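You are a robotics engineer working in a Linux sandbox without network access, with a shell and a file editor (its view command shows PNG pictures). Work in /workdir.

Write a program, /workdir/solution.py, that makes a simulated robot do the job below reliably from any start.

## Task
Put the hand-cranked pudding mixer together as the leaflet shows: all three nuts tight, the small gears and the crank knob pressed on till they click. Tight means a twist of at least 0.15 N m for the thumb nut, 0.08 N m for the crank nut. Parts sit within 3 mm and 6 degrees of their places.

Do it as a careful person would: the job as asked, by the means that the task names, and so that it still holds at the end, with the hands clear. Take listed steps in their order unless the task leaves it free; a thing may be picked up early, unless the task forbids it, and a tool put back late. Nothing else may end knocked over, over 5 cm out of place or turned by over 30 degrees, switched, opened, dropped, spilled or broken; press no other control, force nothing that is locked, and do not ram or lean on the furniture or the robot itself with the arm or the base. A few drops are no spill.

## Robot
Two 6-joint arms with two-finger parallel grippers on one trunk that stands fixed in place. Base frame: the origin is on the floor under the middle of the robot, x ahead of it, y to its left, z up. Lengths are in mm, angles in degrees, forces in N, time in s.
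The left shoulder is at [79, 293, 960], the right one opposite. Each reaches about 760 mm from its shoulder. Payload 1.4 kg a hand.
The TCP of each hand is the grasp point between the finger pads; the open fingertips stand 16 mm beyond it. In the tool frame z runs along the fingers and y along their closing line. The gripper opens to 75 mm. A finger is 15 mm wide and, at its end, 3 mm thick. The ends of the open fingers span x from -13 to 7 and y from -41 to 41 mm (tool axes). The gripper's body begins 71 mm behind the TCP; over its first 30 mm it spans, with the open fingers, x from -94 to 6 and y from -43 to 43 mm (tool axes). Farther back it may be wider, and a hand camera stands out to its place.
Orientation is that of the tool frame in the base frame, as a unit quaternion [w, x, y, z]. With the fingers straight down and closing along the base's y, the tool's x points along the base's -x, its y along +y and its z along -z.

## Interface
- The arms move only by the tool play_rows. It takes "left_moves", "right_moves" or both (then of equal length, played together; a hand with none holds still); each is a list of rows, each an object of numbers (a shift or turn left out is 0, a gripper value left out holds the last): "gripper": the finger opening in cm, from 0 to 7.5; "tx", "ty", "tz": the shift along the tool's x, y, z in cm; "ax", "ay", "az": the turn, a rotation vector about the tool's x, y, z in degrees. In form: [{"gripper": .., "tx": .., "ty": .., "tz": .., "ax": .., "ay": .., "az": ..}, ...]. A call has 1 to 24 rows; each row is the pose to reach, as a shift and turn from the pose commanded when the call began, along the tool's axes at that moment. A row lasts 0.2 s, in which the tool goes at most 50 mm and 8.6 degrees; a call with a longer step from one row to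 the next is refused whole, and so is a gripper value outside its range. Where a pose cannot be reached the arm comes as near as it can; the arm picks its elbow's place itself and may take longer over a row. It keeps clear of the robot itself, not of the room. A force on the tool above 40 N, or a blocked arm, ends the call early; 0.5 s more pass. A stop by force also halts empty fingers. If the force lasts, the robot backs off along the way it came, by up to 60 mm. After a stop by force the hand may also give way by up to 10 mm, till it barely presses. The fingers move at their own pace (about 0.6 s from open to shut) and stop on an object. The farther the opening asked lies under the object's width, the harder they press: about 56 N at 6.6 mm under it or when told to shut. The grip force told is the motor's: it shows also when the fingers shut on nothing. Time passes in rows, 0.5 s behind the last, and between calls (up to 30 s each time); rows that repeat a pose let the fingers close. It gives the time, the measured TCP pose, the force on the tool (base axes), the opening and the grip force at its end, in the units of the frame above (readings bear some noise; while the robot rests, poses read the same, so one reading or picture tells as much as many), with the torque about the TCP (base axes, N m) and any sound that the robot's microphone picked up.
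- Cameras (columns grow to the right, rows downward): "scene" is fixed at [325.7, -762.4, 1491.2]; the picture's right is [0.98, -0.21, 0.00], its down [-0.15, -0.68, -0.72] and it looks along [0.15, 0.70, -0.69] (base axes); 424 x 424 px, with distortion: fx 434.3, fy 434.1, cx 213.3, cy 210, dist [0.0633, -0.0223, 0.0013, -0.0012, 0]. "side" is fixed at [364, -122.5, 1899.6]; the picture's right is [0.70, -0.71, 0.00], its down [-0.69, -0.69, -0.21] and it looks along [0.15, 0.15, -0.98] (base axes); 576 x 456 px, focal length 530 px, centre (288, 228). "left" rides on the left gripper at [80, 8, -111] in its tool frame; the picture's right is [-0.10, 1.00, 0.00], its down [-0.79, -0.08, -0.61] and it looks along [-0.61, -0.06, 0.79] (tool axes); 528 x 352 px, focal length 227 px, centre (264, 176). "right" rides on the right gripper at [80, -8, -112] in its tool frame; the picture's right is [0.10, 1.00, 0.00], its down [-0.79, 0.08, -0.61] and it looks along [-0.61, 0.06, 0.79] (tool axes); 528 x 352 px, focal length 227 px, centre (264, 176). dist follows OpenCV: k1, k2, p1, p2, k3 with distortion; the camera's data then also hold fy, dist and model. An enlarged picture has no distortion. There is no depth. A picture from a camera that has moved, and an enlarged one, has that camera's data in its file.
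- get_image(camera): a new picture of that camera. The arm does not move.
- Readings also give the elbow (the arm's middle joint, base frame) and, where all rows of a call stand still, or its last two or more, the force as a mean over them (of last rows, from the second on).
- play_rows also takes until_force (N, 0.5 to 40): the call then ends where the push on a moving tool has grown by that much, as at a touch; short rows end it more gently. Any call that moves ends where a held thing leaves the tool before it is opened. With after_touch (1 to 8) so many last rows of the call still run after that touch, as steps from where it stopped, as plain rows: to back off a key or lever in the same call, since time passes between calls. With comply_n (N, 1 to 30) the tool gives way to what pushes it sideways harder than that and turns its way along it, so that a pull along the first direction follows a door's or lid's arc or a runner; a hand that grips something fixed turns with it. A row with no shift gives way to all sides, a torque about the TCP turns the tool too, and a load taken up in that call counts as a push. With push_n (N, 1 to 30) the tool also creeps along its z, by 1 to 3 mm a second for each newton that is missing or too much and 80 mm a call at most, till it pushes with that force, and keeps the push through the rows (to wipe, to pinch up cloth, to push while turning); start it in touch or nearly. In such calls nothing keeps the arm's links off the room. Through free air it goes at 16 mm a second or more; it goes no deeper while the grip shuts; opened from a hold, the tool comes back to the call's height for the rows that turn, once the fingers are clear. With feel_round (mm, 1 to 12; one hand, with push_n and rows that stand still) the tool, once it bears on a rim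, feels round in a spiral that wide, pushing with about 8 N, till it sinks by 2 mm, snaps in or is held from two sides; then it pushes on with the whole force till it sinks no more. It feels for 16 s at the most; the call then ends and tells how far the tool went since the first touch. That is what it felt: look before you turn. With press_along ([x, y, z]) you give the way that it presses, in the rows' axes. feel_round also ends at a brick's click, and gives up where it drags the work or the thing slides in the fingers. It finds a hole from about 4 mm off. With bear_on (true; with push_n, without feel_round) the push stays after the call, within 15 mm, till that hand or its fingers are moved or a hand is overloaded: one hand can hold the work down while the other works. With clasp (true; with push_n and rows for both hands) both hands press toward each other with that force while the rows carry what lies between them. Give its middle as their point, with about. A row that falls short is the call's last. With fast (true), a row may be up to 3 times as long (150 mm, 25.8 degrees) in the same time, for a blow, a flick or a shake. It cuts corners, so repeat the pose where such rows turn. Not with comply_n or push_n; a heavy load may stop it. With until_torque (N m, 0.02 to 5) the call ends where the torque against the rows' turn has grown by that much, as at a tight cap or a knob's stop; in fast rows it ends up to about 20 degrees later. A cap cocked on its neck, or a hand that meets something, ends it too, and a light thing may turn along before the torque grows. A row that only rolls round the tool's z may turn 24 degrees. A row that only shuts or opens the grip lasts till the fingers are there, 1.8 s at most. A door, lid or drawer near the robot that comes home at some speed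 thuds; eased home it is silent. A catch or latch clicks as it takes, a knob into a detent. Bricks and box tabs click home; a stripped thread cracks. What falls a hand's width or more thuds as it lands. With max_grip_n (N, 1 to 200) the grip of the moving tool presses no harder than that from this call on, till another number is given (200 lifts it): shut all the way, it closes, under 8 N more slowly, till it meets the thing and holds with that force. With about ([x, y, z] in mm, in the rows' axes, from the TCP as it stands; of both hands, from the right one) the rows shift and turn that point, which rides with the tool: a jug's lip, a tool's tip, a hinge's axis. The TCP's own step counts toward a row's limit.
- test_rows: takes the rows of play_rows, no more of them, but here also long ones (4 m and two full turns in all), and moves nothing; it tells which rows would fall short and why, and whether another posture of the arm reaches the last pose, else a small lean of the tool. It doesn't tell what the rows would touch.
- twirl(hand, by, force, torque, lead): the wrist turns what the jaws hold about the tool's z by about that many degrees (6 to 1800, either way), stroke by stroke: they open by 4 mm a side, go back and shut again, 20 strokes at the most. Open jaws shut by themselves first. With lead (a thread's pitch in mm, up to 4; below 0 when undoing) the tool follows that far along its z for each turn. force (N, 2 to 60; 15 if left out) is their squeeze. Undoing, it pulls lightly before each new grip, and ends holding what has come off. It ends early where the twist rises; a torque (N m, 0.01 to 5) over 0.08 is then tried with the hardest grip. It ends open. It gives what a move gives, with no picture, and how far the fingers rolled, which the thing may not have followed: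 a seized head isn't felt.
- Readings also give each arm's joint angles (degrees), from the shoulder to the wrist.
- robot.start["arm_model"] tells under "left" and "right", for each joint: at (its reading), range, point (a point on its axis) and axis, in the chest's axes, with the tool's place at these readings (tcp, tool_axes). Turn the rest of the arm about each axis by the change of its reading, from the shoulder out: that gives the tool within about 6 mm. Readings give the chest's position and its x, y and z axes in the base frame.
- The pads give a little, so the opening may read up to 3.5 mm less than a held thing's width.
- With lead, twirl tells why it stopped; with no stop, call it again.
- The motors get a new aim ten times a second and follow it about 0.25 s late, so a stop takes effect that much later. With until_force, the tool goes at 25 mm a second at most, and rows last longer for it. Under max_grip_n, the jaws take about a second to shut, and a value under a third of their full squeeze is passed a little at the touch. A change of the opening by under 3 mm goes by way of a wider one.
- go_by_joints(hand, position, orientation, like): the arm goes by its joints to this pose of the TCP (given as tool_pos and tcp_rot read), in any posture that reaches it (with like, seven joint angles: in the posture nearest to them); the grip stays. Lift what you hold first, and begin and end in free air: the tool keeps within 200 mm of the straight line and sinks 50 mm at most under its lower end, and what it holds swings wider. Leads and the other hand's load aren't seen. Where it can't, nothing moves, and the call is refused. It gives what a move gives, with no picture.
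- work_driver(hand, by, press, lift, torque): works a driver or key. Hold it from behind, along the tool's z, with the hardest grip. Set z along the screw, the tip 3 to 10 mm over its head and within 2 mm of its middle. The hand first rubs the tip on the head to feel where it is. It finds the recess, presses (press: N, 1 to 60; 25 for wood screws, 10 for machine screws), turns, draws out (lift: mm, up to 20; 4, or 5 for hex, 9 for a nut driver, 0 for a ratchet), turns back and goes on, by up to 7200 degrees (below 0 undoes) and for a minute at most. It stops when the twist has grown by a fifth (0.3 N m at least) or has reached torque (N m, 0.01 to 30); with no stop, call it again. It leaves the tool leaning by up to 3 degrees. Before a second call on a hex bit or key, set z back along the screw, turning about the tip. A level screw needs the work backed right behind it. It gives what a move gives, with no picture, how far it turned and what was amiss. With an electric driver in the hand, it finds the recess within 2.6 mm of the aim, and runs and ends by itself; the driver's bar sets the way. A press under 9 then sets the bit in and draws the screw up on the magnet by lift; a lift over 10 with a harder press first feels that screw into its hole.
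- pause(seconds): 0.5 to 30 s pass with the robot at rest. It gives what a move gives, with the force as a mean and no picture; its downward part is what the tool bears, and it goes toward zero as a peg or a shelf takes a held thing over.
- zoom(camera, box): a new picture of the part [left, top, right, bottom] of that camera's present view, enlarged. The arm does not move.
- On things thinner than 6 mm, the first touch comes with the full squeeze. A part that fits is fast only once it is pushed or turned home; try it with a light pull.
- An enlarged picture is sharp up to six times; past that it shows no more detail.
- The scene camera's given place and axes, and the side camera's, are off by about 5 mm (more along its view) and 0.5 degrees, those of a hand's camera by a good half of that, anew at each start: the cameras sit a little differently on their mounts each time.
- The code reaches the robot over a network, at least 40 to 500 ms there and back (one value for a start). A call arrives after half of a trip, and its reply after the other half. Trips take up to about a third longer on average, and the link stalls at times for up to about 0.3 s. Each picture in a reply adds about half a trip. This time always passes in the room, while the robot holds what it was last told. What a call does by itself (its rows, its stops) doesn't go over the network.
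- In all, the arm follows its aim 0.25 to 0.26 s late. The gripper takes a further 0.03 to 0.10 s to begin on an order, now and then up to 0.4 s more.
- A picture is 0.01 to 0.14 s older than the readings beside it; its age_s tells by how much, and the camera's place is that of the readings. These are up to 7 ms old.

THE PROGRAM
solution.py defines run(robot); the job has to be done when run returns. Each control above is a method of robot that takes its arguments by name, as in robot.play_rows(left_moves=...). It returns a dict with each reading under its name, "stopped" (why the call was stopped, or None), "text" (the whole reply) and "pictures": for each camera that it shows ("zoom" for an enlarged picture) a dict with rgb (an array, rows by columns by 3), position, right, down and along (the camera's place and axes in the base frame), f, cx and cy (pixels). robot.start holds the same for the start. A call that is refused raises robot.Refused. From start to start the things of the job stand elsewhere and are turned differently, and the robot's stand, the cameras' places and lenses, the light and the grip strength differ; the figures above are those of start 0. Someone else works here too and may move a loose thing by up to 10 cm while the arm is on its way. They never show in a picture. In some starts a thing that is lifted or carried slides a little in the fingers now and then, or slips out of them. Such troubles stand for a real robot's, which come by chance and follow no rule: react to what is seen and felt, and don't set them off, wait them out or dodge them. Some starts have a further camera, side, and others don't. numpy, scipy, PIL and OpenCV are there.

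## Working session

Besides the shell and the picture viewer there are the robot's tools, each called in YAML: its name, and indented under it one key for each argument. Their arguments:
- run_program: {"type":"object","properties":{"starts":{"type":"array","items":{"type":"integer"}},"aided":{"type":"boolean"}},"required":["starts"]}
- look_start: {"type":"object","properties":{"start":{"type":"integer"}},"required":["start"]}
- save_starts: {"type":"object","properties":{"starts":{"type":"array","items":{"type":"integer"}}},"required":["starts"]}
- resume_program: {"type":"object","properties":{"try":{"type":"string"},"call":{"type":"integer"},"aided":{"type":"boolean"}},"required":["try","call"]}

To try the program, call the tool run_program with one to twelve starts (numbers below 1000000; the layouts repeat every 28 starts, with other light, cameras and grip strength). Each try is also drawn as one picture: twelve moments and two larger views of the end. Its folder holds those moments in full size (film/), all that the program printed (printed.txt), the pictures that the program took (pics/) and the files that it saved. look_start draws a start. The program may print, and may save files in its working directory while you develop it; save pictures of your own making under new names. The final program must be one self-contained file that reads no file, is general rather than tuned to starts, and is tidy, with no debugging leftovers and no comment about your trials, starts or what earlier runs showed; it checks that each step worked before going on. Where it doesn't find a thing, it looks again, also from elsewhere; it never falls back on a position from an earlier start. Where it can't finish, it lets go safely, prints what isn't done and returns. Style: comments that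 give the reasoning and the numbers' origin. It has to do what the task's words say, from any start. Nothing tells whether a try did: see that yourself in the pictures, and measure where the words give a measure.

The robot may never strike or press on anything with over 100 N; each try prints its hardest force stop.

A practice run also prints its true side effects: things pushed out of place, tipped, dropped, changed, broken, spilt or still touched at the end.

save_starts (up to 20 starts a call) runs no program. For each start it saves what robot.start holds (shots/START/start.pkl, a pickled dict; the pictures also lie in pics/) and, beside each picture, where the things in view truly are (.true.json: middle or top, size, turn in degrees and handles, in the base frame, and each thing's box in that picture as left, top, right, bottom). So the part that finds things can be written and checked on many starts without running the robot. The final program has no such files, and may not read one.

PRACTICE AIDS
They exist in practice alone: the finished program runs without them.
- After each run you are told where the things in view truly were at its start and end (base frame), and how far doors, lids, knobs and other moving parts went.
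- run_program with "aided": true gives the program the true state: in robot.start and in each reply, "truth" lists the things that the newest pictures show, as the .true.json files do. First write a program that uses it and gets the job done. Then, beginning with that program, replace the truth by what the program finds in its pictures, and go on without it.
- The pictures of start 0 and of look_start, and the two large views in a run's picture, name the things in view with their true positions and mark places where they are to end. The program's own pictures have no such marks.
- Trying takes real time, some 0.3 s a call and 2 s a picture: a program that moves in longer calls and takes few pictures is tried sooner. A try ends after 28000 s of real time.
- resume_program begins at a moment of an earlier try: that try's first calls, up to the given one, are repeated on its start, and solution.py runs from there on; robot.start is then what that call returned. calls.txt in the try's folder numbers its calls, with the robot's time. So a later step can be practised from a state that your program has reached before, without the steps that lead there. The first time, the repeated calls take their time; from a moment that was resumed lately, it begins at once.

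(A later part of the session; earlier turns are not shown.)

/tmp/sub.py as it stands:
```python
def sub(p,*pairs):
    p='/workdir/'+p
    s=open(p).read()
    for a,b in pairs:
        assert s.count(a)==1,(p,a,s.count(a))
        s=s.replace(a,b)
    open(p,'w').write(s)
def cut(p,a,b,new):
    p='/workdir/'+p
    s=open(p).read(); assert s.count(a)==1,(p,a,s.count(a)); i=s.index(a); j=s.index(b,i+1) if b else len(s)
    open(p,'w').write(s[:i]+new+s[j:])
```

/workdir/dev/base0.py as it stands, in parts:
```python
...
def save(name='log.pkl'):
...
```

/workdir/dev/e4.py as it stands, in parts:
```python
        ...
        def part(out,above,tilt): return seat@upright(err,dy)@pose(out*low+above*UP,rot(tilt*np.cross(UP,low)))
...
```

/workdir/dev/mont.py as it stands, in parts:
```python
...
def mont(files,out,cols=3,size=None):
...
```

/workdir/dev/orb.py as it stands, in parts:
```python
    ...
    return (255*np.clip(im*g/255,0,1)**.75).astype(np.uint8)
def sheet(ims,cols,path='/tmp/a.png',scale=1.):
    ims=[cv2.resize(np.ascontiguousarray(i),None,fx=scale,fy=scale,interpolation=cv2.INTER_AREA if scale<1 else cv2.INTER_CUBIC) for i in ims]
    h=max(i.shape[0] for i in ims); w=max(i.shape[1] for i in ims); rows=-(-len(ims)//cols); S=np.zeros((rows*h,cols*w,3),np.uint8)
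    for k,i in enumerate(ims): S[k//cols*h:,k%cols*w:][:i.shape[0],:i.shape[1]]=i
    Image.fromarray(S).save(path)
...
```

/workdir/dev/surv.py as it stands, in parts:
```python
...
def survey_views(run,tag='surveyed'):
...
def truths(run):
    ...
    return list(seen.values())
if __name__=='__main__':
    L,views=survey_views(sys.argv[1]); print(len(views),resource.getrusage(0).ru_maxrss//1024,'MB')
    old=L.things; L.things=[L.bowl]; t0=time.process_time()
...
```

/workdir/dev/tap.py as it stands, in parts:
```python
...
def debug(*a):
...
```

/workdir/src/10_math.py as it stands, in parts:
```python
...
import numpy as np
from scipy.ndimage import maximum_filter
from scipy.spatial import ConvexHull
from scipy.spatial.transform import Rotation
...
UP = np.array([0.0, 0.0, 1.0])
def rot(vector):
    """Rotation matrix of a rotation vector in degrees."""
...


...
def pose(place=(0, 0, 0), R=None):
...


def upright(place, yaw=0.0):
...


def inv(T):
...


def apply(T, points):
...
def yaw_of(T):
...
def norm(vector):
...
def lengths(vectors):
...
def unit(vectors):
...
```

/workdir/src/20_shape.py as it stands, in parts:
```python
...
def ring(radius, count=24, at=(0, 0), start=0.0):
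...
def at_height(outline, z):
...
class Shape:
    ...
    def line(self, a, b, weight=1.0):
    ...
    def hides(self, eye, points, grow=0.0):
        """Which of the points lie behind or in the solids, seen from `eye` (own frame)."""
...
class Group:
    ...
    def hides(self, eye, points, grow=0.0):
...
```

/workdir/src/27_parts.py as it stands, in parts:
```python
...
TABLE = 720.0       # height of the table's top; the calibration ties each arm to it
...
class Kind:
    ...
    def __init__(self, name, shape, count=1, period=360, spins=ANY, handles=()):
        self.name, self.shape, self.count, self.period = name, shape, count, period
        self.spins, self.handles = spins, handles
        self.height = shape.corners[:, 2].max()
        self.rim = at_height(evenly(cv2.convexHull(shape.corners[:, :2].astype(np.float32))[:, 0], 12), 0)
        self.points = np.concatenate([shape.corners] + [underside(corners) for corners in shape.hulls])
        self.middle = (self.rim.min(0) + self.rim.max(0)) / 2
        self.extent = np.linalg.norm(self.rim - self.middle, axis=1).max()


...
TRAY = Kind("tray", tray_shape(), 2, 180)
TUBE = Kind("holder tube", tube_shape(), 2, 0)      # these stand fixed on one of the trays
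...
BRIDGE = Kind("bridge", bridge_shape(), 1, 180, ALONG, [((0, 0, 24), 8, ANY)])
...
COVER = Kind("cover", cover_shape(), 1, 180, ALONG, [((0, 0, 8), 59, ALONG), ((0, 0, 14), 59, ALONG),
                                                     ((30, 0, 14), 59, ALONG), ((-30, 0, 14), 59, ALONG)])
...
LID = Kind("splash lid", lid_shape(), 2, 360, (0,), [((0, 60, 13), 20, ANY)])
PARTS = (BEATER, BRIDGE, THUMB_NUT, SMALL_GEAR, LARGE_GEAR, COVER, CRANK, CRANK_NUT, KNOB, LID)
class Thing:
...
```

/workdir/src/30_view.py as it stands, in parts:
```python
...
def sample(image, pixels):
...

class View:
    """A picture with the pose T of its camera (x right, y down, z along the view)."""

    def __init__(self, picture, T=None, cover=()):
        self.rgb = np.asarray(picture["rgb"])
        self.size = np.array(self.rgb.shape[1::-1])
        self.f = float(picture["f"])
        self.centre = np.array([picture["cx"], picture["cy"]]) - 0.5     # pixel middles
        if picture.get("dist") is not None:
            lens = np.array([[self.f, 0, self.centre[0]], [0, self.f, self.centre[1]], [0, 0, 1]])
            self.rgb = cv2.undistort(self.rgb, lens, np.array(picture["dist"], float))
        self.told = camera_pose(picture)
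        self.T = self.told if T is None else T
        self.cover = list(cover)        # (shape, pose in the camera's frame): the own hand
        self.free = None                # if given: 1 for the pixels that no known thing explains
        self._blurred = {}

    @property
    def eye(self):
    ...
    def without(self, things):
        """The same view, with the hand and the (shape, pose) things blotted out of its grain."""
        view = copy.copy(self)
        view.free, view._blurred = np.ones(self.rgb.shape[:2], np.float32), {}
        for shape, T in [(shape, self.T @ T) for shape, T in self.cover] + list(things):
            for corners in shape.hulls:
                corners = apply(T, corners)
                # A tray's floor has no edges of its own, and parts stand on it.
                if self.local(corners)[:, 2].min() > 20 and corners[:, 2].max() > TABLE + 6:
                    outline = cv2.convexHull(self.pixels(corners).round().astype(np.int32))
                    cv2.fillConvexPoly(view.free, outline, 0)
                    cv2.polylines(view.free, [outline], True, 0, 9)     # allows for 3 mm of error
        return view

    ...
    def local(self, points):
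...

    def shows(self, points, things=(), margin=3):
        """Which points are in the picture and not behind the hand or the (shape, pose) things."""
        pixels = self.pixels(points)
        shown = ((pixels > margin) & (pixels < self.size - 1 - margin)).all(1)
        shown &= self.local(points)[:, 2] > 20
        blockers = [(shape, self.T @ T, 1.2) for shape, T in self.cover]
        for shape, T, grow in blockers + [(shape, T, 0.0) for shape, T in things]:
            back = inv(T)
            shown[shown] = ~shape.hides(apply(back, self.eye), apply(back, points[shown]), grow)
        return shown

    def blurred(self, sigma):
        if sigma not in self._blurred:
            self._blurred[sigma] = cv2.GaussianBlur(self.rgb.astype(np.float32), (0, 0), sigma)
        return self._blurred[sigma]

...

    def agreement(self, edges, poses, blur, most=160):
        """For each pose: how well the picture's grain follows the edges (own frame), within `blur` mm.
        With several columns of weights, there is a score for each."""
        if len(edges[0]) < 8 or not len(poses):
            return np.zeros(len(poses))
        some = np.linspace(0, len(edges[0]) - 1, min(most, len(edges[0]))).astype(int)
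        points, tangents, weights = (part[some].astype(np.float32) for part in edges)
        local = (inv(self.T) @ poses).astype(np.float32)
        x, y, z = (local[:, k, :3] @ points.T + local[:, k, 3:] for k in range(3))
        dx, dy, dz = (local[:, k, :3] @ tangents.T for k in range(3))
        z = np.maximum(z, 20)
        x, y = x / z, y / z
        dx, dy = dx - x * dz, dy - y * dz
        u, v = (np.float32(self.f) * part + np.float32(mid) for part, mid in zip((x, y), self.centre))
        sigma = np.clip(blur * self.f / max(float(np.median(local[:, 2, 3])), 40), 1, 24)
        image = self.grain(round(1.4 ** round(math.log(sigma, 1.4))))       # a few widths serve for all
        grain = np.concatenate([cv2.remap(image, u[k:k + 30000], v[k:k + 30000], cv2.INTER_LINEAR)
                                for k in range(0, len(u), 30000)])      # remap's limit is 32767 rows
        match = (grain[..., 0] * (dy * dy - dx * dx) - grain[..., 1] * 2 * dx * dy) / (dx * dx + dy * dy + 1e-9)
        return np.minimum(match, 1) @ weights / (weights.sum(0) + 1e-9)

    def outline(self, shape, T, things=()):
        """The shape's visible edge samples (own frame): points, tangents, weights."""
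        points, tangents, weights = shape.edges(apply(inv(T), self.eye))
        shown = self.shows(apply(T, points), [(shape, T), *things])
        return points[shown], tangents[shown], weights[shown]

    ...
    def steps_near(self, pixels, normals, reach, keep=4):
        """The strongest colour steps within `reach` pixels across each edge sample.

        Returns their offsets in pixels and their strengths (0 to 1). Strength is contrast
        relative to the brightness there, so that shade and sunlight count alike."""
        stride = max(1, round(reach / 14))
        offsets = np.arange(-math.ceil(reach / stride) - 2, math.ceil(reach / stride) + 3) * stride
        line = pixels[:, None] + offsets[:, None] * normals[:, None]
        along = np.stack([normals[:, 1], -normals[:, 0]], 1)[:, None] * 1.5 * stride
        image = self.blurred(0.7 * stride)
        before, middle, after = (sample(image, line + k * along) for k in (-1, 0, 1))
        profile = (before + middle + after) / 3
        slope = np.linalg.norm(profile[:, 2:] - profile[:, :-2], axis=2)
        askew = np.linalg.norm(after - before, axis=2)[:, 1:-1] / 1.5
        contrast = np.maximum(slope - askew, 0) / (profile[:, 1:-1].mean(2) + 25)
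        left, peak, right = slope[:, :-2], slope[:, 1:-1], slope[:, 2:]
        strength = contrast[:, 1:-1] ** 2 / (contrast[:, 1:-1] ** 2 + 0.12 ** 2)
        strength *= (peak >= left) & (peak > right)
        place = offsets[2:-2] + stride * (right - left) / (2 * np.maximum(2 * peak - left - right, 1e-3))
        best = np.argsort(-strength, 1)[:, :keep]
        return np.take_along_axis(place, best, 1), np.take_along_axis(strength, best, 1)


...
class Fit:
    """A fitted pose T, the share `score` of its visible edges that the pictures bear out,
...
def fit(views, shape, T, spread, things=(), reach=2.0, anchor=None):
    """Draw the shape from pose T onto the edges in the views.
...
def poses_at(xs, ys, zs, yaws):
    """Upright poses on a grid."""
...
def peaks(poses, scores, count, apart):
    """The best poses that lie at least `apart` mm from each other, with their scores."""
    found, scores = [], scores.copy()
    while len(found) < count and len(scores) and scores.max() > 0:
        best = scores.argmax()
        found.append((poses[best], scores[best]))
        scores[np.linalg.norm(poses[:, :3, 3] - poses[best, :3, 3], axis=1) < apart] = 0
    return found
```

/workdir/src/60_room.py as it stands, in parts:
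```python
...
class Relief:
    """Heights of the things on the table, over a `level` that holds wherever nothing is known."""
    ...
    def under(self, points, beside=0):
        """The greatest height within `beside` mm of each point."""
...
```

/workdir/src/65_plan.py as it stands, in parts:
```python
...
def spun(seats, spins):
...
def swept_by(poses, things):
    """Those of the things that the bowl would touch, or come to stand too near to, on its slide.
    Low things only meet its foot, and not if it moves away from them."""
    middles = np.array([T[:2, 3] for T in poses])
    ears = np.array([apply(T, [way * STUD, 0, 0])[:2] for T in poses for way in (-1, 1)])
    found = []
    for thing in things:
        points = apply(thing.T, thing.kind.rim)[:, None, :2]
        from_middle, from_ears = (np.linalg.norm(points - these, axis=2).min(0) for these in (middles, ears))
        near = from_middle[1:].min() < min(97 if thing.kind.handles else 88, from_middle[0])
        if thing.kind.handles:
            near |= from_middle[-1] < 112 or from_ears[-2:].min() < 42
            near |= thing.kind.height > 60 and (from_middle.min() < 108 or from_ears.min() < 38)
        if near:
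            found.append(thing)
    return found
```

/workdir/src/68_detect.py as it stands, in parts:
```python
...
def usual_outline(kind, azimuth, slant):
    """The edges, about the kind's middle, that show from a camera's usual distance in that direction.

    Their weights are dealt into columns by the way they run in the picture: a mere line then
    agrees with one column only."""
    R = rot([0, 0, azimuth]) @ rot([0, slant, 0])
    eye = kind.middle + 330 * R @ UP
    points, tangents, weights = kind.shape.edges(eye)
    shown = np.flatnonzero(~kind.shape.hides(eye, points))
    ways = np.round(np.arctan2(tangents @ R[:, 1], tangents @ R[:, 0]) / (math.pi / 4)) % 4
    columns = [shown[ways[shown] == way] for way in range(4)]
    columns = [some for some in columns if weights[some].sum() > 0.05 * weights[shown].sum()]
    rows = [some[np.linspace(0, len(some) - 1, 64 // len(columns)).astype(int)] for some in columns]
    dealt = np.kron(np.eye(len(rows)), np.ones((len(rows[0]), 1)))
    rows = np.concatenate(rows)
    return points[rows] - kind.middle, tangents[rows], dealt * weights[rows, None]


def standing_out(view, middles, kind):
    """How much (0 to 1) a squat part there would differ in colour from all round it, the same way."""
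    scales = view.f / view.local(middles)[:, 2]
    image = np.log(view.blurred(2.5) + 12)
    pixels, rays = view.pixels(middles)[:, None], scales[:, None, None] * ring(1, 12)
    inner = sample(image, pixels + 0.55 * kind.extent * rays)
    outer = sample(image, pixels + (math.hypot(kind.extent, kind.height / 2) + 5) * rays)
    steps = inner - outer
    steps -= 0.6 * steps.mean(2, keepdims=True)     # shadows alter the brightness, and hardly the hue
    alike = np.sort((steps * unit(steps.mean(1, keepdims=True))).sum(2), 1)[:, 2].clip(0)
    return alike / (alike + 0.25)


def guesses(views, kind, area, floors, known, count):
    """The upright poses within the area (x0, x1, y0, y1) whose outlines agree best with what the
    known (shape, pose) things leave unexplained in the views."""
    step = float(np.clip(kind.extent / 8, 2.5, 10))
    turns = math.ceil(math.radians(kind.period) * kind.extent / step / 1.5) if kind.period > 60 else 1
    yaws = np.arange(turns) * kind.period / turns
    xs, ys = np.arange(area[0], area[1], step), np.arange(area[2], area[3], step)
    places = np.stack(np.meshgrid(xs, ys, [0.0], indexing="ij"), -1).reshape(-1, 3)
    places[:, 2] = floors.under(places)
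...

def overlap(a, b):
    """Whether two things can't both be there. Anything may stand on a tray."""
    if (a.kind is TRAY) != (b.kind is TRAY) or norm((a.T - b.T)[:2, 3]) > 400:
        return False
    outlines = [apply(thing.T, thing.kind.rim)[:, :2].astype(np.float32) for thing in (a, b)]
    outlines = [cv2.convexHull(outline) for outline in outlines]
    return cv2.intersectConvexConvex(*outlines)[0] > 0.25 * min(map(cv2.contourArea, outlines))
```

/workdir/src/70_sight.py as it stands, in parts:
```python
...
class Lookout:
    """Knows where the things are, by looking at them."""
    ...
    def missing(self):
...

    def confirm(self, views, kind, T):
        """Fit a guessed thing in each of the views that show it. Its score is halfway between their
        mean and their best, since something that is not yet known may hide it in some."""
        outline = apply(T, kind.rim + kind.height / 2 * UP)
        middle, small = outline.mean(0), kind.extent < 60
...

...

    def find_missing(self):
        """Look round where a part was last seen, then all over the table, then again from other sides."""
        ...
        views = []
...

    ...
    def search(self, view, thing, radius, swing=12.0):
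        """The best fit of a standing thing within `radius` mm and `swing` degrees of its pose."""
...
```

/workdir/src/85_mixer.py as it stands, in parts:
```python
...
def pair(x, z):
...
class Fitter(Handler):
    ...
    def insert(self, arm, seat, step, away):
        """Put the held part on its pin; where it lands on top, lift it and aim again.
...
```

```bash
cd /workdir; cat > /tmp/e.py <<'EOF'
import sys; sys.path.insert(0,'/tmp')
from sub import *
sub('src/27_parts.py',("np.linalg.norm(self.rim - self.middle, axis=1).max()","lengths(self.rim - self.middle).max()"))
sub('src/65_plan.py',("np.linalg.norm(points - these, axis=2).min(0)","lengths(points - these).min(0)"))
sub('src/30_view.py',
("np.linalg.norm(profile[:, 2:] - profile[:, :-2], axis=2)","lengths(profile[:, 2:] - profile[:, :-2])"),
("np.linalg.norm(after - before, axis=2)[:, 1:-1]","lengths(after - before)[:, 1:-1]"),
("(profile[:, 1:-1].mean(2) + 25)","(brightness(profile[:, 1:-1]) + 25)"),
("np.linalg.norm(poses[:, :3, 3] - poses[best, :3, 3], axis=1)","lengths(poses[:, :3, 3] - poses[best, :3, 3])"),
("        self._blurred = {}\n",""),
("view.free, view._blurred = np.ones(self.rgb.shape[:2], np.float32), {}","view.free = np.ones(self.rgb.shape[:2], np.uint8)"),
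('''class View:''','''def brightness(colours):
    return (colours[..., 0] + colours[..., 1] + colours[..., 2]) / 3


class View:'''))
cut('src/30_view.py','    def blurred(self','    def agreement','''    # Only the latest results are kept: for all the views of a search they would fill half a gigabyte.
    @functools.lru_cache(16)
    def blurred(self, sigma):
        return cv2.GaussianBlur(self.rgb.astype(np.float32), (0, 0), sigma)

    @functools.lru_cache(16)
    def grain(self, sigma=0):
        """Edge strength times (cos, sin) of twice the edge's angle, spread by `sigma` pixels.

        Clutter averages out to nothing in such a map, while an outline adds up."""
        if sigma:
            return cv2.GaussianBlur(self.grain(), (0, 0), sigma) * math.hypot(1, sigma / 1.4)
        image = self.blurred(0.8)
        gx, gy = (cv2.Sobel(image, cv2.CV_32F, *d, scale=0.25) for d in ((1, 0), (0, 1)))
        level = (brightness(image) + 25) ** 2 / 3
        parts = np.dstack([brightness(gx * gx - gy * gy) / level, 2 * brightness(gx * gy) / level])
        return parts * ((1 if self.free is None else self.free) / (lengths(parts) + 0.15 ** 2))[..., None]

''')
cut('src/68_detect.py','def guesses(','def overlap','''class Chart:
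    """How well a kind's outline agrees with some views, at upright poses all over an area (x0, x1, y0, y1)."""

    def __init__(self, kind, area, floors):
        self.kind, self.step = kind, float(np.clip(kind.extent / 8, 2.5, 10))
        turns = math.ceil(math.radians(kind.period) * kind.extent / self.step / 1.5) if kind.period > 60 else 1
        self.yaws = np.arange(turns) * kind.period / turns
        grid = np.meshgrid(np.arange(*area[:2], self.step), np.arange(*area[2:], self.step), [0.0], indexing="ij")
        self.places = np.stack(grid, -1).reshape(-1, 3)
        self.places[:, 2] = floors.under(self.places)
        self.total = np.zeros((turns, *grid[0].shape[:2]), np.float32)
        self.count = np.zeros(len(self.places))

    def add(self, view):
        """Take in a view in which the known things are blotted out."""
        kind, middles = self.kind, self.places + self.kind.height / 2 * UP
        sights = unit(view.eye - middles)
        near = np.flatnonzero((sights[:, 2] > 0.47) & (sights @ view.T[:3, 2] < -0.5))
        free = np.zeros(len(near))
        for aside in at_height(ring(0.6 * kind.extent, 5), 0):
            u, v = view.pixels(middles[near] + aside).T
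            inside = (u >= 0) & (u < view.size[0]) & (v >= 0) & (v < view.size[1])
            free[inside] += view.free[v[inside].astype(int), u[inside].astype(int)] / 5
        shown = near[free > (0.5 if kind.extent < 60 else 0.3)]
        # Places that are seen from nearly the same direction share one outline.
        azimuths = np.round(np.degrees(np.arctan2(sights[shown, 1], sights[shown, 0])) / 20).astype(int) % 18
        groups = azimuths + 18 * np.round(np.degrees(np.arccos(sights[shown, 2])) / 12).astype(int)
        scores = np.zeros((len(self.yaws), len(middles)), np.float32)
        for group in np.unique(groups).tolist():
            members = shown[groups == group]
            poses = np.tile(np.eye(4), (len(members), 1, 1))
            poses[:, :3, 3] = self.places[members]
            for k, yaw in enumerate(self.yaws):
                poses[:, :3, :3] = rot([0, 0, yaw])
                edges = usual_outline(kind, round(group - yaw / 20) % 18 * 20, group // 18 * 12)
                scores[k, members] = np.exp(np.log(np.maximum(view.agreement(edges, poses, 0.6 * self.step), 0.02)).mean(1))
        if kind.period <= 60 and len(shown):
            scores[0, shown] += 0.5 * standing_out(view, middles[shown], kind)
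        # The views disagree by some millimetres, so each may have its best place a little aside.
        square = np.ones((2 * round(3.5 / self.step) + 1,) * 2, np.uint8)
        for total, layer in zip(self.total, scores.reshape(self.total.shape)):
            total += cv2.dilate(layer, square)
        self.count += cv2.dilate(scores[0].reshape(self.total.shape[1:]), square).ravel() > 0

    def guesses(self, count):
        """Things at the best poses. A tray is nearly square, so it is also tried the other way round."""
        total = self.total.reshape(len(self.yaws), -1)
        poses = np.tile(np.eye(4), (len(self.places), 1, 1))
        poses[:, :3, 3] = self.places
        poses[:, :3, :3] = np.array([rot([0, 0, yaw]) for yaw in self.yaws])[total.argmax(0)]
        best = peaks(poses, total.max(0) / (self.count + 0.7), count, max(12.0, 0.15 * self.kind.extent))
        return [Thing(self.kind, T @ pose(-self.kind.middle))
                for T in spun([T for T, _ in best], (0, 90) if self.kind is TRAY else (0,))]


''')
sub('src/68_detect.py',
('''    image = np.log(view.blurred(2.5) + 12)
''',''),
('''    inner = sample(image, pixels + 0.55 * kind.extent * rays)
    outer = sample(image, pixels + (math.hypot(kind.extent, kind.height / 2) + 5) * rays)
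    steps = inner - outer
    steps -= 0.6 * steps.mean(2, keepdims=True)     # shadows alter the brightness, and hardly the hue
    alike = np.sort((steps * unit(steps.mean(1, keepdims=True))).sum(2), 1)[:, 2].clip(0)
''','''    inner, outer = (sample(view.blurred(2.5), pixels + radius * rays) + 12
                    for radius in (0.55 * kind.extent, math.hypot(kind.extent, kind.height / 2) + 5))
    steps = np.log(inner / outer)
    steps -= 0.6 * brightness(steps)[..., None]     # shadows alter the brightness, and hardly the hue
    alike = np.sort(np.einsum("ijk,ik->ij", steps, unit(np.einsum("ijk->ik", steps))), 1)[:, 2].clip(0)
'''))
sub('src/10_math.py',('from scipy.ndimage import maximum_filter\n',''))
cut('src/70_sight.py','    def confirm(self','    def find_missing','''    def confirm(self, views, guesses):
        """Fit the guessed things in each of the views that show them. Returns their scores: halfway
        between the mean and the best of the views, since something not yet known may hide them in some."""
        fits = [[] for _ in guesses]
        for view in views:
            for thing, found in zip(guesses, fits):
                kind = thing.kind
                outline = apply(thing.T, kind.rim + kind.height / 2 * UP)
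                middle = outline.mean(0)
                if unit(view.eye - middle)[2] > 0.45 and view.frames(outline).any() and \\
                        view.shows(outline, self.blockers(view, middle)).mean() > (0.6 if kind.extent < 60 else 0.3):
                    found.append((self.search(view, thing, max(7.0, kind.extent / 10), 45 if kind.period <= 90 else 12), view))
        for thing, found in zip(guesses, fits):
            best = max([best for best, _ in found] + [Fit(thing.T)], key=lambda best: best.score)
            if thing.kind.extent > 60 and best.score > 0.35:      # one view may show no more of it than a straight edge
                best = fit([view for _, view in found], thing.shape, best.T, [8, 8, 1, 0.3, 0.3, 3], reach=4)
            thing.T = upright([*best.T[:2, 3], thing.T[2, 3]], yaw_of(best.T))
        scores = [[best.score for best, _ in found] for found in fits]
        return [(max(some + [0]) + sum(some) / (len(some) + 0.2)) / 2 for some in scores]

    def recognise(self, views, area, sure):
        """Add the missing things that the views show. The large ones go first: they give the
        height at which the small ones stand, and their edges are then no longer taken for others."""
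        for kinds in ((TRAY,), (LID, COVER, BRIDGE), PARTS + (TUBE,)):
            floors = Relief([thing for thing in self.things if thing.kind is TRAY])
            charts = [Chart(kind, area, floors) for kind in self.missing() if kind in kinds]
            for view in views if charts else ():
                view = view.without([(thing.shape, thing.T) for thing in self.things])
                for chart in charts:
                    chart.add(view)
            guesses = [thing for chart in charts for thing in chart.guesses(24)]
            for score, thing in sorted(zip(self.confirm(views, guesses), guesses), key=lambda pair: -pair[0]):
                if score > 0.35 and not any(overlap(thing, other) for other in self.things):
                    debug("  seen", thing.kind.name, round(score, 2), thing.T[:3, 3].round(), round(yaw_of(thing.T)), "" if thing.kind in self.missing() else "SPARE")
                if score > sure and thing.kind in self.missing() and not any(overlap(thing, other) for other in self.things):
                    self.things.append(thing)

''')
sub('src/30_view.py',
('''    def shows(self, points, things=(), margin=3):
        """Which points are in the picture and not behind the hand or the (shape, pose) things."""
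        pixels = self.pixels(points)
        shown = ((pixels > margin) & (pixels < self.size - 1 - margin)).all(1)
        shown &= self.local(points)[:, 2] > 20
        blockers = [(shape, self.T @ T, 1.2) for shape, T in self.cover]
        for shape, T, grow in blockers + [(shape, T, 0.0) for shape, T in things]:
            back = inv(T)
            shown[shown] = ~shape.hides(apply(back, self.eye), apply(back, points[shown]), grow)
        return shown
''','''    def frames(self, points):
        """Which points are in the picture, by 3 pixels or more."""
        u, v = self.pixels(points).T
        return (u > 3) & (u < self.size[0] - 4) & (v > 3) & (v < self.size[1] - 4) & (self.local(points)[:, 2] > 20)

    def shows(self, points, things=()):
        """Which points are in the picture and not behind the hand or the (shape, pose) things."""
        shown = self.frames(points)
        blockers = [(shape, self.T @ T, 1.2) for shape, T in self.cover]
        for shape, T, grow in blockers + [(shape, T, 0.0) for shape, T in things]:
            back = inv(T)
            shown[shown] = ~shape.hides(apply(back, self.eye), apply(back, points[shown]), grow)
        return shown
'''))
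EOF
python3 /tmp/e.py;  OMP_NUM_THREADS=1 timeout 500 python3 dev/surv.py 036_start12 p | cut -c1-120
```

```text
40 114 MB
  seen tray 0.7 [ 550. -255.  720.] 90 
  seen tray 0.61 [570. 352. 720.] 93 
  seen tray 0.41 [860. 372. 720.] 1 SPARE
  seen tray 0.4 [876. 360. 720.] 91 SPARE
  seen tray 0.38 [876. 360. 720.] 91 SPARE
  seen tray 0.36 [ 825. -359.  720.] 173 SPARE
  seen cover 0.88 [388.  28. 720.] 86 
  seen bridge 0.87 [468. 347. 724.] 93 
  seen splash lid 0.86 [599. 386. 724.] -87 
  seen splash lid 0.51 [634. 404. 724.] 92 
  seen cover 0.46 [325. 115. 720.] 92 SPARE
  seen cover 0.37 [321.  12. 720.] 90 SPARE
  seen beater 0.79 [487. -43. 720.] 10 
  seen thumb nut 0.77 [ 518. -164.  724.] 7 
  seen thumb nut 0.76 [ 633. -419.  720.] 1 
  seen crank nut 0.75 [503. 161. 720.] 17 
  seen small gear 0.69 [ 487. -210.  724.] 17 
  seen holder tube 0.69 [ 640. -246.  724.] 0 
  seen crank arm 0.69 [ 455. -435.  720.] -76 
  seen large gear 0.69 [ 564. -343.  724.] -14 
  seen holder tube 0.68 [ 639. -338.  724.] 0 
  seen crank knob 0.67 [497.  16. 720.] 0 
  seen small gear 0.65 [457. 144. 720.] 4 
  seen beater 0.64 [ 377. -431.  720.] 27 
  seen crank knob 0.48 [ 614. -412.  720.] 0 SPARE
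  seen crank knob 0.44 [ 614. -412.  720.] 0 SPARE
  seen crank knob 0.41 [ 499. -174.  724.] 0 SPARE
  seen crank nut 0.39 [858.  37. 720.] 11 SPARE
Thu Dec 24 04:00:54 2026    /tmp/prof

         37309118 function calls (37308816 primitive calls) in 112.023 seconds

   Ordered by: cumulative time
   List reduced from 318 to 22 due to restriction <22>

   ncalls  tottime  percall  cumtime  percall filename:lineno(function)
        1    0.000    0.000  112.023  112.023 {built-in method builtins.exec}
        1    0.000    0.000  112.022  112.022 <string>:1(<module>)
        1    0.009    0.009  112.022  112.022 src:1690(recognise)
        3    0.106    0.035   65.133   21.711 src:1670(confirm)
   150375   22.401    0.000   62.387    0.000 src:651(agreement)
     1482    0.638    0.000   62.102    0.042 src:1742(search)
      480    3.803    0.008   46.205    0.096 src:1467(add)
     2999    3.473    0.001   31.306    0.010 src:738(fit)
    19861    0.023    0.000   22.801    0.001 src:750(<genexpr>)
    10238    0.441    0.000   22.778    0.002 src:721(edge_terms)
   181569   15.984    0.000   15.984    0.000 {remap}
    11720    0.280    0.000   14.541    0.001 src:672(outline)
    13988    0.705    0.000    9.118    0.001 src:624(shows)
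    46277    3.812    0.000    7.018    0.000 src:220(hides)
    10238    2.130    0.000    6.749    0.001 src:684(steps_near)
    12779    1.365    0.000    6.079    0.000 src:191(edges)
   601500    5.868    0.000    5.868    0.000 src:659(<genexpr>)
  1104050    3.659    0.000    3.659    0.000 {method 'reduce' of 'numpy.ufunc' objects}
   278725    0.980    0.000    3.296    0.000 src:81(lengths)


112 s 402 MB []
```

```bash
cd /workdir; cat > /tmp/e.py <<'EOF'
import sys; sys.path.insert(0,'/tmp')
from sub import *
cut('src/30_view.py','''        some = np.linspace(0, len(edges[0])''','''    def outline(self''','''        if len(edges[0]) > most:
            edges = [part[np.linspace(0, len(part) - 1, most).astype(int)] for part in edges]
        points, tangents, weights = (np.asarray(part, np.float32) for part in edges)
        local = (inv(self.T)[:3] @ poses).astype(np.float32).transpose(1, 0, 2)
        sigma = min(max(blur * self.f / max(float(local[2, :, 3].mean()), 40), 1), 24)
        image = self.grain(round(1.4 ** round(math.log(sigma, 1.4))))       # a few widths serve for all
        scores = []
        for first in range(0, len(poses), 200):     # in batches that fit the processor's cache
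            turns, shifts = local[:, first:first + 200, :3], local[:, first:first + 200, 3:]
            (x, y, z), (dx, dy, dz) = turns @ points.T + shifts, turns @ tangents.T
            z = np.maximum(z, 20)
            x, y = x / z, y / z
            dx, dy = dx - x * dz, dy - y * dz
            grain = cv2.remap(image, self.f * x + float(self.centre[0]), self.f * y + float(self.centre[1]), cv2.INTER_LINEAR)
            xx, yy = dx * dx, dy * dy
            match = (grain[..., 0] * (yy - xx) - grain[..., 1] * 2 * dx * dy) / (xx + yy + 1e-9)
            scores.append(np.minimum(match, 1) @ weights)
        return np.concatenate(scores) / (weights.sum(0) + 1e-9)

''')
sub('src/68_detect.py',
('''    return points[rows] - kind.middle, tangents[rows], dealt * weights[rows, None]''',
'''    return [part.astype(np.float32) for part in (points[rows] - kind.middle, tangents[rows], dealt * weights[rows, None])]'''))
EOF
python3 /tmp/e.py;  OMP_NUM_THREADS=1 timeout 500 python3 dev/surv.py 036_start12 p | cut -c1-120 | tail -30;
```

```text
   Ordered by: cumulative time
   List reduced from 314 to 22 due to restriction <22>

   ncalls  tottime  percall  cumtime  percall filename:lineno(function)
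        1    0.000    0.000   86.377   86.377 {built-in method builtins.exec}
        1    0.001    0.001   86.377   86.377 <string>:1(<module>)
        1    0.010    0.010   86.376   86.376 src:1693(recognise)
        3    0.098    0.033   51.172   17.057 src:1673(confirm)
     1481    0.082    0.000   48.254    0.033 src:1745(search)
   150374   20.408    0.000   41.769    0.000 src:651(agreement)
      480    3.428    0.007   34.521    0.072 src:1470(add)
     2997    3.245    0.001   28.178    0.009 src:741(fit)
    19849    0.019    0.000   20.525    0.001 src:753(<genexpr>)
    10232    0.401    0.000   20.506    0.002 src:724(edge_terms)
   246988   16.068    0.000   16.068    0.000 {remap}
    11713    0.259    0.000   13.069    0.001 src:675(outline)
    13980    0.631    0.000    8.236    0.001 src:624(shows)
    46237    3.411    0.000    6.368    0.000 src:220(hides)
    10232    1.940    0.000    6.166    0.001 src:687(steps_near)
    12772    1.169    0.000    5.443    0.000 src:191(edges)
  811/593    0.421    0.001    3.277    0.006 src:638(grain)
   953435    3.233    0.000    3.233    0.000 {method 'reduce' of 'numpy.ufunc' objects}
   278536    0.909    0.000    3.119    0.000 src:81(lengths)
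   314014    0.156    0.000    2.793    0.000 {method 'mean' of 'numpy.ndarray' objects}


86 s 268 MB []
```

```bash
cd /workdir; grep -E "seen|SURVEY" runs/036_start14/debug.txt | head -40 | cut -c1-150; echo; grep -E "seen tray|SURVEY" runs/036_start13/debug.txt | head; for s in 1 3 6 9; do grep SURVEY runs/036_start$s/debug.txt | head -1; done
```

```text
  seen tray 0.6 [ 502. -144.  720.] 90 
  seen tray 0.58 [439. 139. 720.] 0 
  seen tray 0.55 [844. 565. 720.] -178 SPARE
  seen tray 0.55 [525. 448. 720.] 92 SPARE
  seen tray 0.54 [537. 461. 720.] -179 SPARE
  seen tray 0.52 [537. 461. 720.] -179 SPARE
  seen tray 0.49 [607. 451. 720.] 91 SPARE
  seen tray 0.47 [593. 463. 720.] 1 SPARE
  seen tray 0.47 [543. 449. 720.] 92 SPARE
  seen cover 0.92 [ 502. -100.  724.] 90 
  seen splash lid 0.88 [552. 480. 720.] -89 
  seen splash lid 0.87 [381. 189. 724.] -88 
  seen bridge 0.47 [705. 391. 720.] 90 
  seen splash lid 0.47 [833. 330. 720.] 22 SPARE
  seen cover 0.42 [798. 379. 720.] 23 SPARE
  seen cover 0.39 [817. 387. 720.] 22 SPARE
  seen crank nut 0.77 [367. 191. 724.] -6 
  seen crank arm 0.76 [ 373. -222.  724.] -43 
  seen beater 0.73 [581. -19. 724.] 10 
  seen beater 0.72 [ 648. -215.  720.] 7 
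  seen thumb nut 0.71 [ 566. -205.  724.] 5 
  seen thumb nut 0.69 [ 536. -369.  720.] 2 
  seen large gear 0.69 [420. -43. 724.] -11 
  seen crank knob 0.68 [460.  44. 724.] 0 
  seen holder tube 0.67 [ 593. -134.  724.] 0 
  seen small gear 0.67 [345.  96. 724.] 13 
  seen small gear 0.63 [ 453. -362.  720.] 3 
  seen holder tube 0.6 [ 594. -224.  724.] 0 
  seen bridge 0.47 [705. 391. 720.] 90 
  seen crank knob 0.36 [ 541. -204.  724.] 0 SPARE
  seen thumb nut 0.35 [832. 189. 720.] 11 SPARE
  seen bridge 0.48 [857. 416. 720.] 15 
SURVEY off: ['tray (290, -90)', 'beater (5, 0)', 'bridge (434, -76)'] missing []

  seen tray 0.63 [ 518. -294.  720.] 90 
  seen tray 0.61 [537. 347. 720.] -178 
SURVEY off: ['tray (15, -90)'] missing []
SURVEY off: [] missing []
SURVEY off: ['crank arm (5, 2)', 'beater (5, 0)'] missing []
SURVEY off: ['large gear (1, 15)'] missing []
SURVEY off: [] missing []
```

```bash
cd /workdir; cat > /tmp/t.py <<'EOF'
exec(open('/workdir/dev/surv.py').read().split("if __name__=='__main__':\n    L,views")[0].replace("__name__=='__main__'","False"))
L,views=survey_views('036_start14')
for t in truths('036_start14'): print(t['name'],t['centre'],t['yaw'],t['size'])
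print(L.bowl.T[:3,3])
# mosaic top view
ims=[]
acc=np.zeros((400,700,3)); w=np.zeros((400,700,1))
xs=np.arange(950,150,-2.); ys=np.arange(800,-600,-2.)
X,Y=np.meshgrid(xs,ys,indexing='ij'); P=np.stack([X,Y,0*X+724],-1).reshape(-1,3)
best=np.zeros(len(P)); img=np.zeros((len(P),3))
for v in views[:40]:
    s=v.shows(P); q=unit(v.eye-P)[:,2]*s; m=q>best
    if m.any(): img[m]=np.concatenate([sample(v.rgb,v.pixels(P[m][k:k+30000])) for k in range(0,m.sum(),30000)]); best[m]=q[m]
im=cv2.resize(img.reshape(400,700,3).astype(np.uint8),None,fx=2,fy=2)
for t in L.things:
    p=apply(t.T,t.kind.rim); cv2.polylines(im,[np.c_[800-p[:,1],950-p[:,0]].astype(np.int32)],True,(255,0,255),1)
Image.fromarray(im).save('/tmp/a.png')
EOF
OMP_NUM_THREADS=1 timeout 500 python3 /tmp/t.py
```

```text
[612.33 153.02 720.  ]
```

View /tmp/a.png

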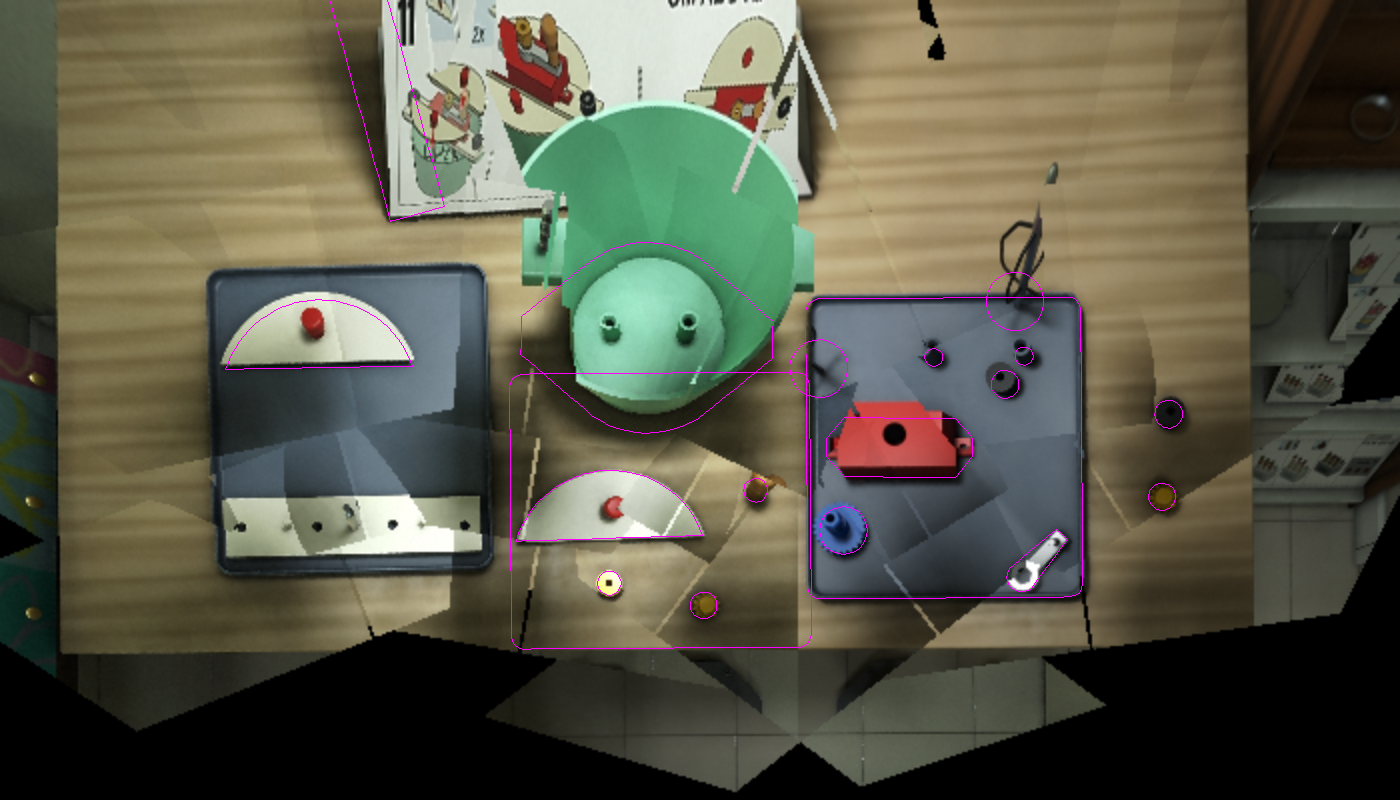

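```bash
cd /workdir; ls -d runs/*/state_surveyed.pkl | tr '\n' ' '; cat > /tmp/t.py <<'EOF'
exec(open('/workdir/dev/surv.py').read().split("if __name__=='__main__':\n    L,views")[0].replace("__name__=='__main__'","False"))
def mosaic(L,views):
    xs=np.arange(950,200,-2.5); ys=np.arange(800,-700,-2.5)
    X,Y=np.meshgrid(xs,ys,indexing='ij'); P=np.stack([X,Y,0*X+722],-1).reshape(-1,3)
    best=np.zeros(len(P)); img=np.zeros((len(P),3))
    for v in views[:40]:
        s=v.shows(P); q=unit(v.eye-P)[:,2]*s; m=q>best
        if m.any(): img[m]=np.concatenate([sample(v.rgb,v.pixels(P[m][k:k+30000])) for k in range(0,m.sum(),30000)]); best[m]=q[m]
    return img.reshape(*X.shape,3).astype(np.uint8)
ims=[]
for r in sys.argv[1:]:
    L,views=survey_views(r); im=mosaic(L,views).copy()
    pts=np.c_[np.zeros(120),np.linspace(-450,450,120),np.zeros(120)]
    xs=np.arange(L.middle[0]-400,L.middle[0]-180,2.); poses=poses_at(xs,[L.middle[1]-50],[TABLE],[0])
    tot=sum(v.without([(t.shape,t.T) for t in L.things]).agreement((pts,np.tile([0,1.,0],(120,1)),np.ones(120)),poses,2) for v in views[:40])
    o=np.argsort(-tot); b=xs[o[0]]; sec=[k for k in o if abs(xs[k]-b)>12][0]
    feet=min(apply(t.T,t.kind.rim)[:,0].min() for t in L.things)
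    print(r,len(views),'bowl',L.middle.round(),'edge',round(b),round(tot.max(),2),'second',round(xs[sec]),round(tot[sec],2),'feet',round(feet))
    cv2.line(im,(0,int((950-b)/2.5)),(60,int((950-b)/2.5)),(255,0,255),1); ims.append(im)
mont(ims,'/tmp/a.png',3)
EOF
OMP_NUM_THREADS=1 timeout 500 python3 /tmp/t.py 036_start{1,3,6,9,12,13,14} 035_start{4,7,10} 034_start{2,5,8,11} 033_start44
```

```text
runs/034_start11/state_surveyed.pkl runs/034_start2/state_surveyed.pkl runs/034_start5/state_surveyed.pkl runs/034_start8/state_surveyed.pkl runs/036_start1/state_surveyed.pkl runs/036_start12/state_surveyed.pkl runs/036_start13/state_surveyed.pkl runs/036_start14/state_surveyed.pkl runs/036_start3/state_surveyed.pkl runs/036_start6/state_surveyed.pkl runs/036_start9/state_surveyed.pkl 036_start1 46 bowl [585.  85. 720.] edge 301 2.34 second 345 0.71 feet 309
036_start3 98 bowl [561.  90. 720.] edge 251 1.53 second 297 1.11 feet 282
036_start6 80 bowl [603.   5. 720.] edge 347 2.83 second 391 0.97 feet 345
036_start9 40 bowl [543. 145. 720.] edge 245 1.99 second 287 0.74 feet 246
036_start12 40 bowl [644.  41. 720.] edge 352 2.03 second 394 0.69 feet 348
036_start13 40 bowl [598.  12. 720.] edge 316 2.28 second 366 0.84 feet 317
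036_start14 80 bowl [612. 153. 720.] edge 348 0.93 second 302 0.87 feet 301Traceback (most recent call last):
  File "/tmp/t.py", line 12, in <module>
    L,views=survey_views(r); im=mosaic(L,views).copy()
            ~~~~~~~~~~~~^^^
  File "<string>", line 6, in survey_views
  File "<string>", line 7, in world
FileNotFoundError: [Errno 2] No such file or directory: '/workdir/runs/035_start4/state_surveyed.pkl'
```

View /tmp/a.png

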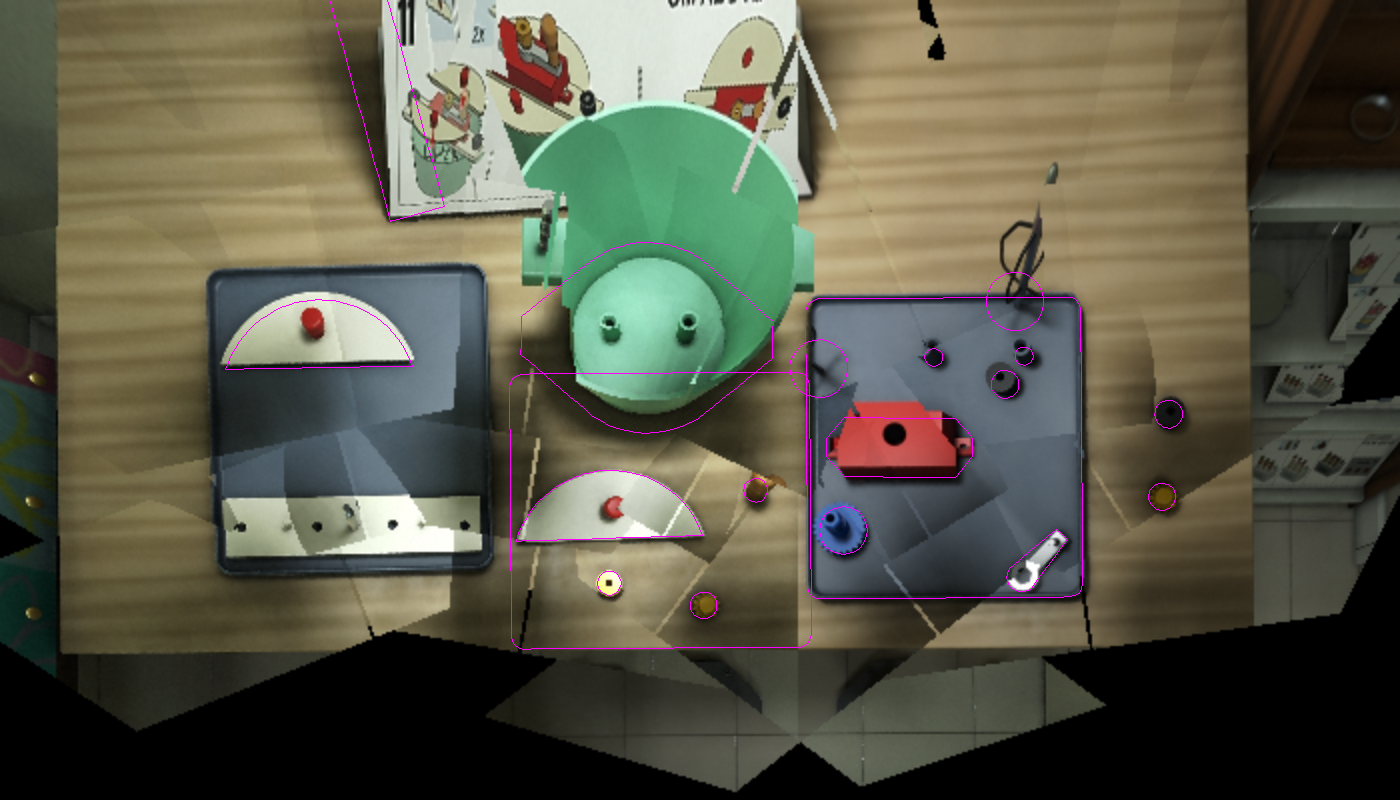

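```bash
cd /workdir; cat > /tmp/e.py <<'EOF'
import sys; sys.path.insert(0,'/tmp')
from sub import *
sub('src/68_detect.py',('''def overlap(a, b):''','''def weakest_side(views, thing):
    """How well the views bear out that one of a large thing's four sides which they bear out least.
    Straight edges are all about, and two or three of them may well happen to fit."""
    sums, half = np.zeros((2, 4)), np.abs(thing.kind.rim - thing.kind.middle).max(0)[:2]
    for view in views:
        points, tangents, weights = view.outline(thing.shape, thing.T)
        x, y = ((points - thing.kind.middle)[:, :2] / half).T
        dealt = np.c_[x > 0.7, x < -0.7, y > 0.7, y < -0.7] * weights[:, None]
        if len(points) >= 8:
            sums += dealt.sum(0) * np.r_[view.agreement((points, tangents, dealt), thing.T[None], 2.5, 2000), np.ones((1, 4))]
    return float(((sums[0] + 0.5) / (sums[1] + 5)).min())


def front_edge(views, things, middle):
    """The x of the table's edge: the strongest line across the robot's front, ahead of all that stands there."""
    first = min(apply(thing.T, thing.kind.middle)[0] for thing in things)
    edges = np.c_[np.zeros(120), np.linspace(-450, 450, 120), np.zeros(120)], np.tile([0, 1, 0], (120, 1)), np.ones(120)
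    poses = poses_at(np.arange(first - 130, first - 4, 2), [middle[1]], [TABLE], [0])
    return poses[sum(view.agreement(edges, poses, 2) for view in views).argmax(), 0, 3]


def overlap(a, b):'''))
cut('src/70_sight.py','''        for thing, found in zip(guesses, fits):
            best = max(''','''    def recognise''','''        scores = []
        for thing, found in zip(guesses, fits):
            best = max([best for best, _ in found] + [Fit(thing.T)], key=lambda best: best.score)
            scores.append((best.score + sum(best.score for best, _ in found) / (len(found) + 0.2)) / 2)
            large = thing.kind.extent > 60 and scores[-1] > 0.35
            if large:       # one view may show no more of it than a straight edge
                best = fit([view for _, view in found], thing.shape, best.T, [8, 8, 1, 0.3, 0.3, 3], reach=4)
            thing.T = upright([*best.T[:2, 3], thing.T[2, 3]], yaw_of(best.T))
            if large:
                thing.weak = weakest_side([view for _, view in found], thing)
        return scores

''')
sub('src/70_sight.py',('''round(score, 2), thing.T[:3, 3].round()''','''round(score, 2), round(getattr(thing,'weak',0),2), thing.T[:3, 3].round()'''))
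EOF
python3 /tmp/e.py; cat > /tmp/t.py <<'EOF'
exec(open('/workdir/dev/surv.py').read().split("if __name__=='__main__':\n    L,views")[0].replace("__name__=='__main__'","False"))
PARTS=(); TUBE=None; _m=Lookout.missing
Lookout.missing=lambda s:[k for k in (TRAY,LID,COVER,BRIDGE) if sum(t.kind is k for t in s.things)<k.count]
for r in sys.argv[1:]:
    L,views=survey_views(r); L.things=[L.bowl]; print(r)
    L.recognise(views[:40],L.middle[[0, 0, 1, 1]] + [-330, 200, -620, 560],0.5)
EOF
(OMP_NUM_THREADS=1 timeout 500 python3 /tmp/t.py 036_start{14,13,3} > /tmp/o1 2>&1 &  OMP_NUM_THREADS=1 timeout 500 python3 /tmp/t.py 036_start{6,1,9} > /tmp/o2 2>&1; wait); cat /tmp/o1 /tmp/o2
```

```text
036_start14
  seen tray 0.6 0.86 [ 502. -144.  720.] 90 
  seen tray 0.58 0.34 [439. 139. 720.] 0 
  seen tray 0.55 0.92 [525. 448. 720.] 92 SPARE
  seen tray 0.54 0.27 [537. 461. 720.] -179 SPARE
  seen tray 0.52 0.26 [537. 461. 720.] -179 SPARE
  seen tray 0.49 0.04 [607. 451. 720.] 91 SPARE
  seen tray 0.47 0.07 [593. 463. 720.] 1 SPARE
  seen tray 0.47 0.62 [543. 449. 720.] 92 SPARE
  seen tray 0.37 -0.03 [ 805. -148.  720.] 90 SPARE
  seen cover 0.92 0.68 [ 502. -100.  724.] 90 
  seen splash lid 0.88 0.5 [552. 480. 720.] -89 
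  seen splash lid 0.87 0.75 [381. 189. 724.] -88 
  seen bridge 0.47 0.14 [705. 391. 720.] 90 
  seen cover 0.42 0.06 [798. 379. 720.] 23 SPARE
036_start13
  seen tray 0.63 0.83 [ 518. -294.  720.] 90 
  seen tray 0.61 0.1 [537. 347. 720.] -178 
  seen cover 0.89 0.66 [ 517. -247.  724.] 90 
  seen splash lid 0.87 0.89 [556. 369. 724.] -86 
  seen splash lid 0.82 0.89 [456. 363. 724.] -87 
036_start3
  seen tray 0.64 0.81 [ 449. -194.  720.] 90 
  seen tray 0.54 0.1 [386.  87. 720.] 0 
  seen tray 0.52 0.1 [454. 409. 720.] 88 SPARE
  seen tray 0.52 0.1 [263. 415. 720.] 88 SPARE
  seen tray 0.52 0.1 [466. 421. 720.] 178 SPARE
  seen tray 0.51 0.1 [377. 425. 720.] 178 SPARE
  seen tray 0.51 0.1 [276. 426. 720.] 178 SPARE
  seen tray 0.51 0.1 [364. 413. 720.] 88 SPARE
  seen cover 0.88 0.67 [ 467. -146.  724.] 84 
  seen splash lid 0.88 0.9 [384. 442. 720.] -92 
  seen bridge 0.83 0.68 [350. 409. 720.] 88 
  seen splash lid 0.78 0.64 [481. 438. 720.] -92 
  seen splash lid 0.36 0.11 [819. 201. 720.] 100 SPARE
036_start6
  seen tray 0.7 0.57 [513. 308. 720.] 89 
  seen tray 0.57 0.91 [ 545. -297.  720.] 90 
  seen splash lid 0.89 0.9 [543. 340. 724.] -90 
  seen splash lid 0.84 0.83 [444. 342. 724.] -91 
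  seen cover 0.82 0.67 [ 545. -289.  724.] 72 
036_start1
  seen tray 0.61 0.1 [535. 395. 720.] 80 
  seen tray 0.58 0.69 [ 498. -194.  720.] 90 
  seen splash lid 0.89 0.79 [471. 438. 724.] -100 
  seen splash lid 0.89 0.89 [568. 421. 724.] -100 
  seen cover 0.85 0.6 [417. 121. 720.] 105 
  seen bridge 0.84 0.82 [432. 411. 724.] 80 
  seen bridge 0.49 0.13 [611. -29. 720.] 0 SPARE
  seen cover 0.43 -0.05 [269.  58. 720.] 90 SPARE
  seen cover 0.38 -0.03 [276. -49. 720.] 90 SPARE
036_start9
  seen tray 0.7 0.94 [425. 440. 720.] 95 
  seen tray 0.57 0.83 [ 443. -146.  720.] 91 
  seen tray 0.53 0.55 [381. 140. 720.] 0 SPARE
  seen tray 0.53 0.1 [393. 133. 720.] 90 SPARE
  seen cover 0.89 0.66 [ 439. -131.  724.] 86 
  seen splash lid 0.89 0.85 [347. 464. 724.] -86 
  seen splash lid 0.88 0.9 [446. 473. 724.] -85 
  seen bridge 0.77 0.82 [317. 429. 724.] 95 
  seen bridge 0.35 -0.07 [215. 614. 720.] 90 SPARE
```

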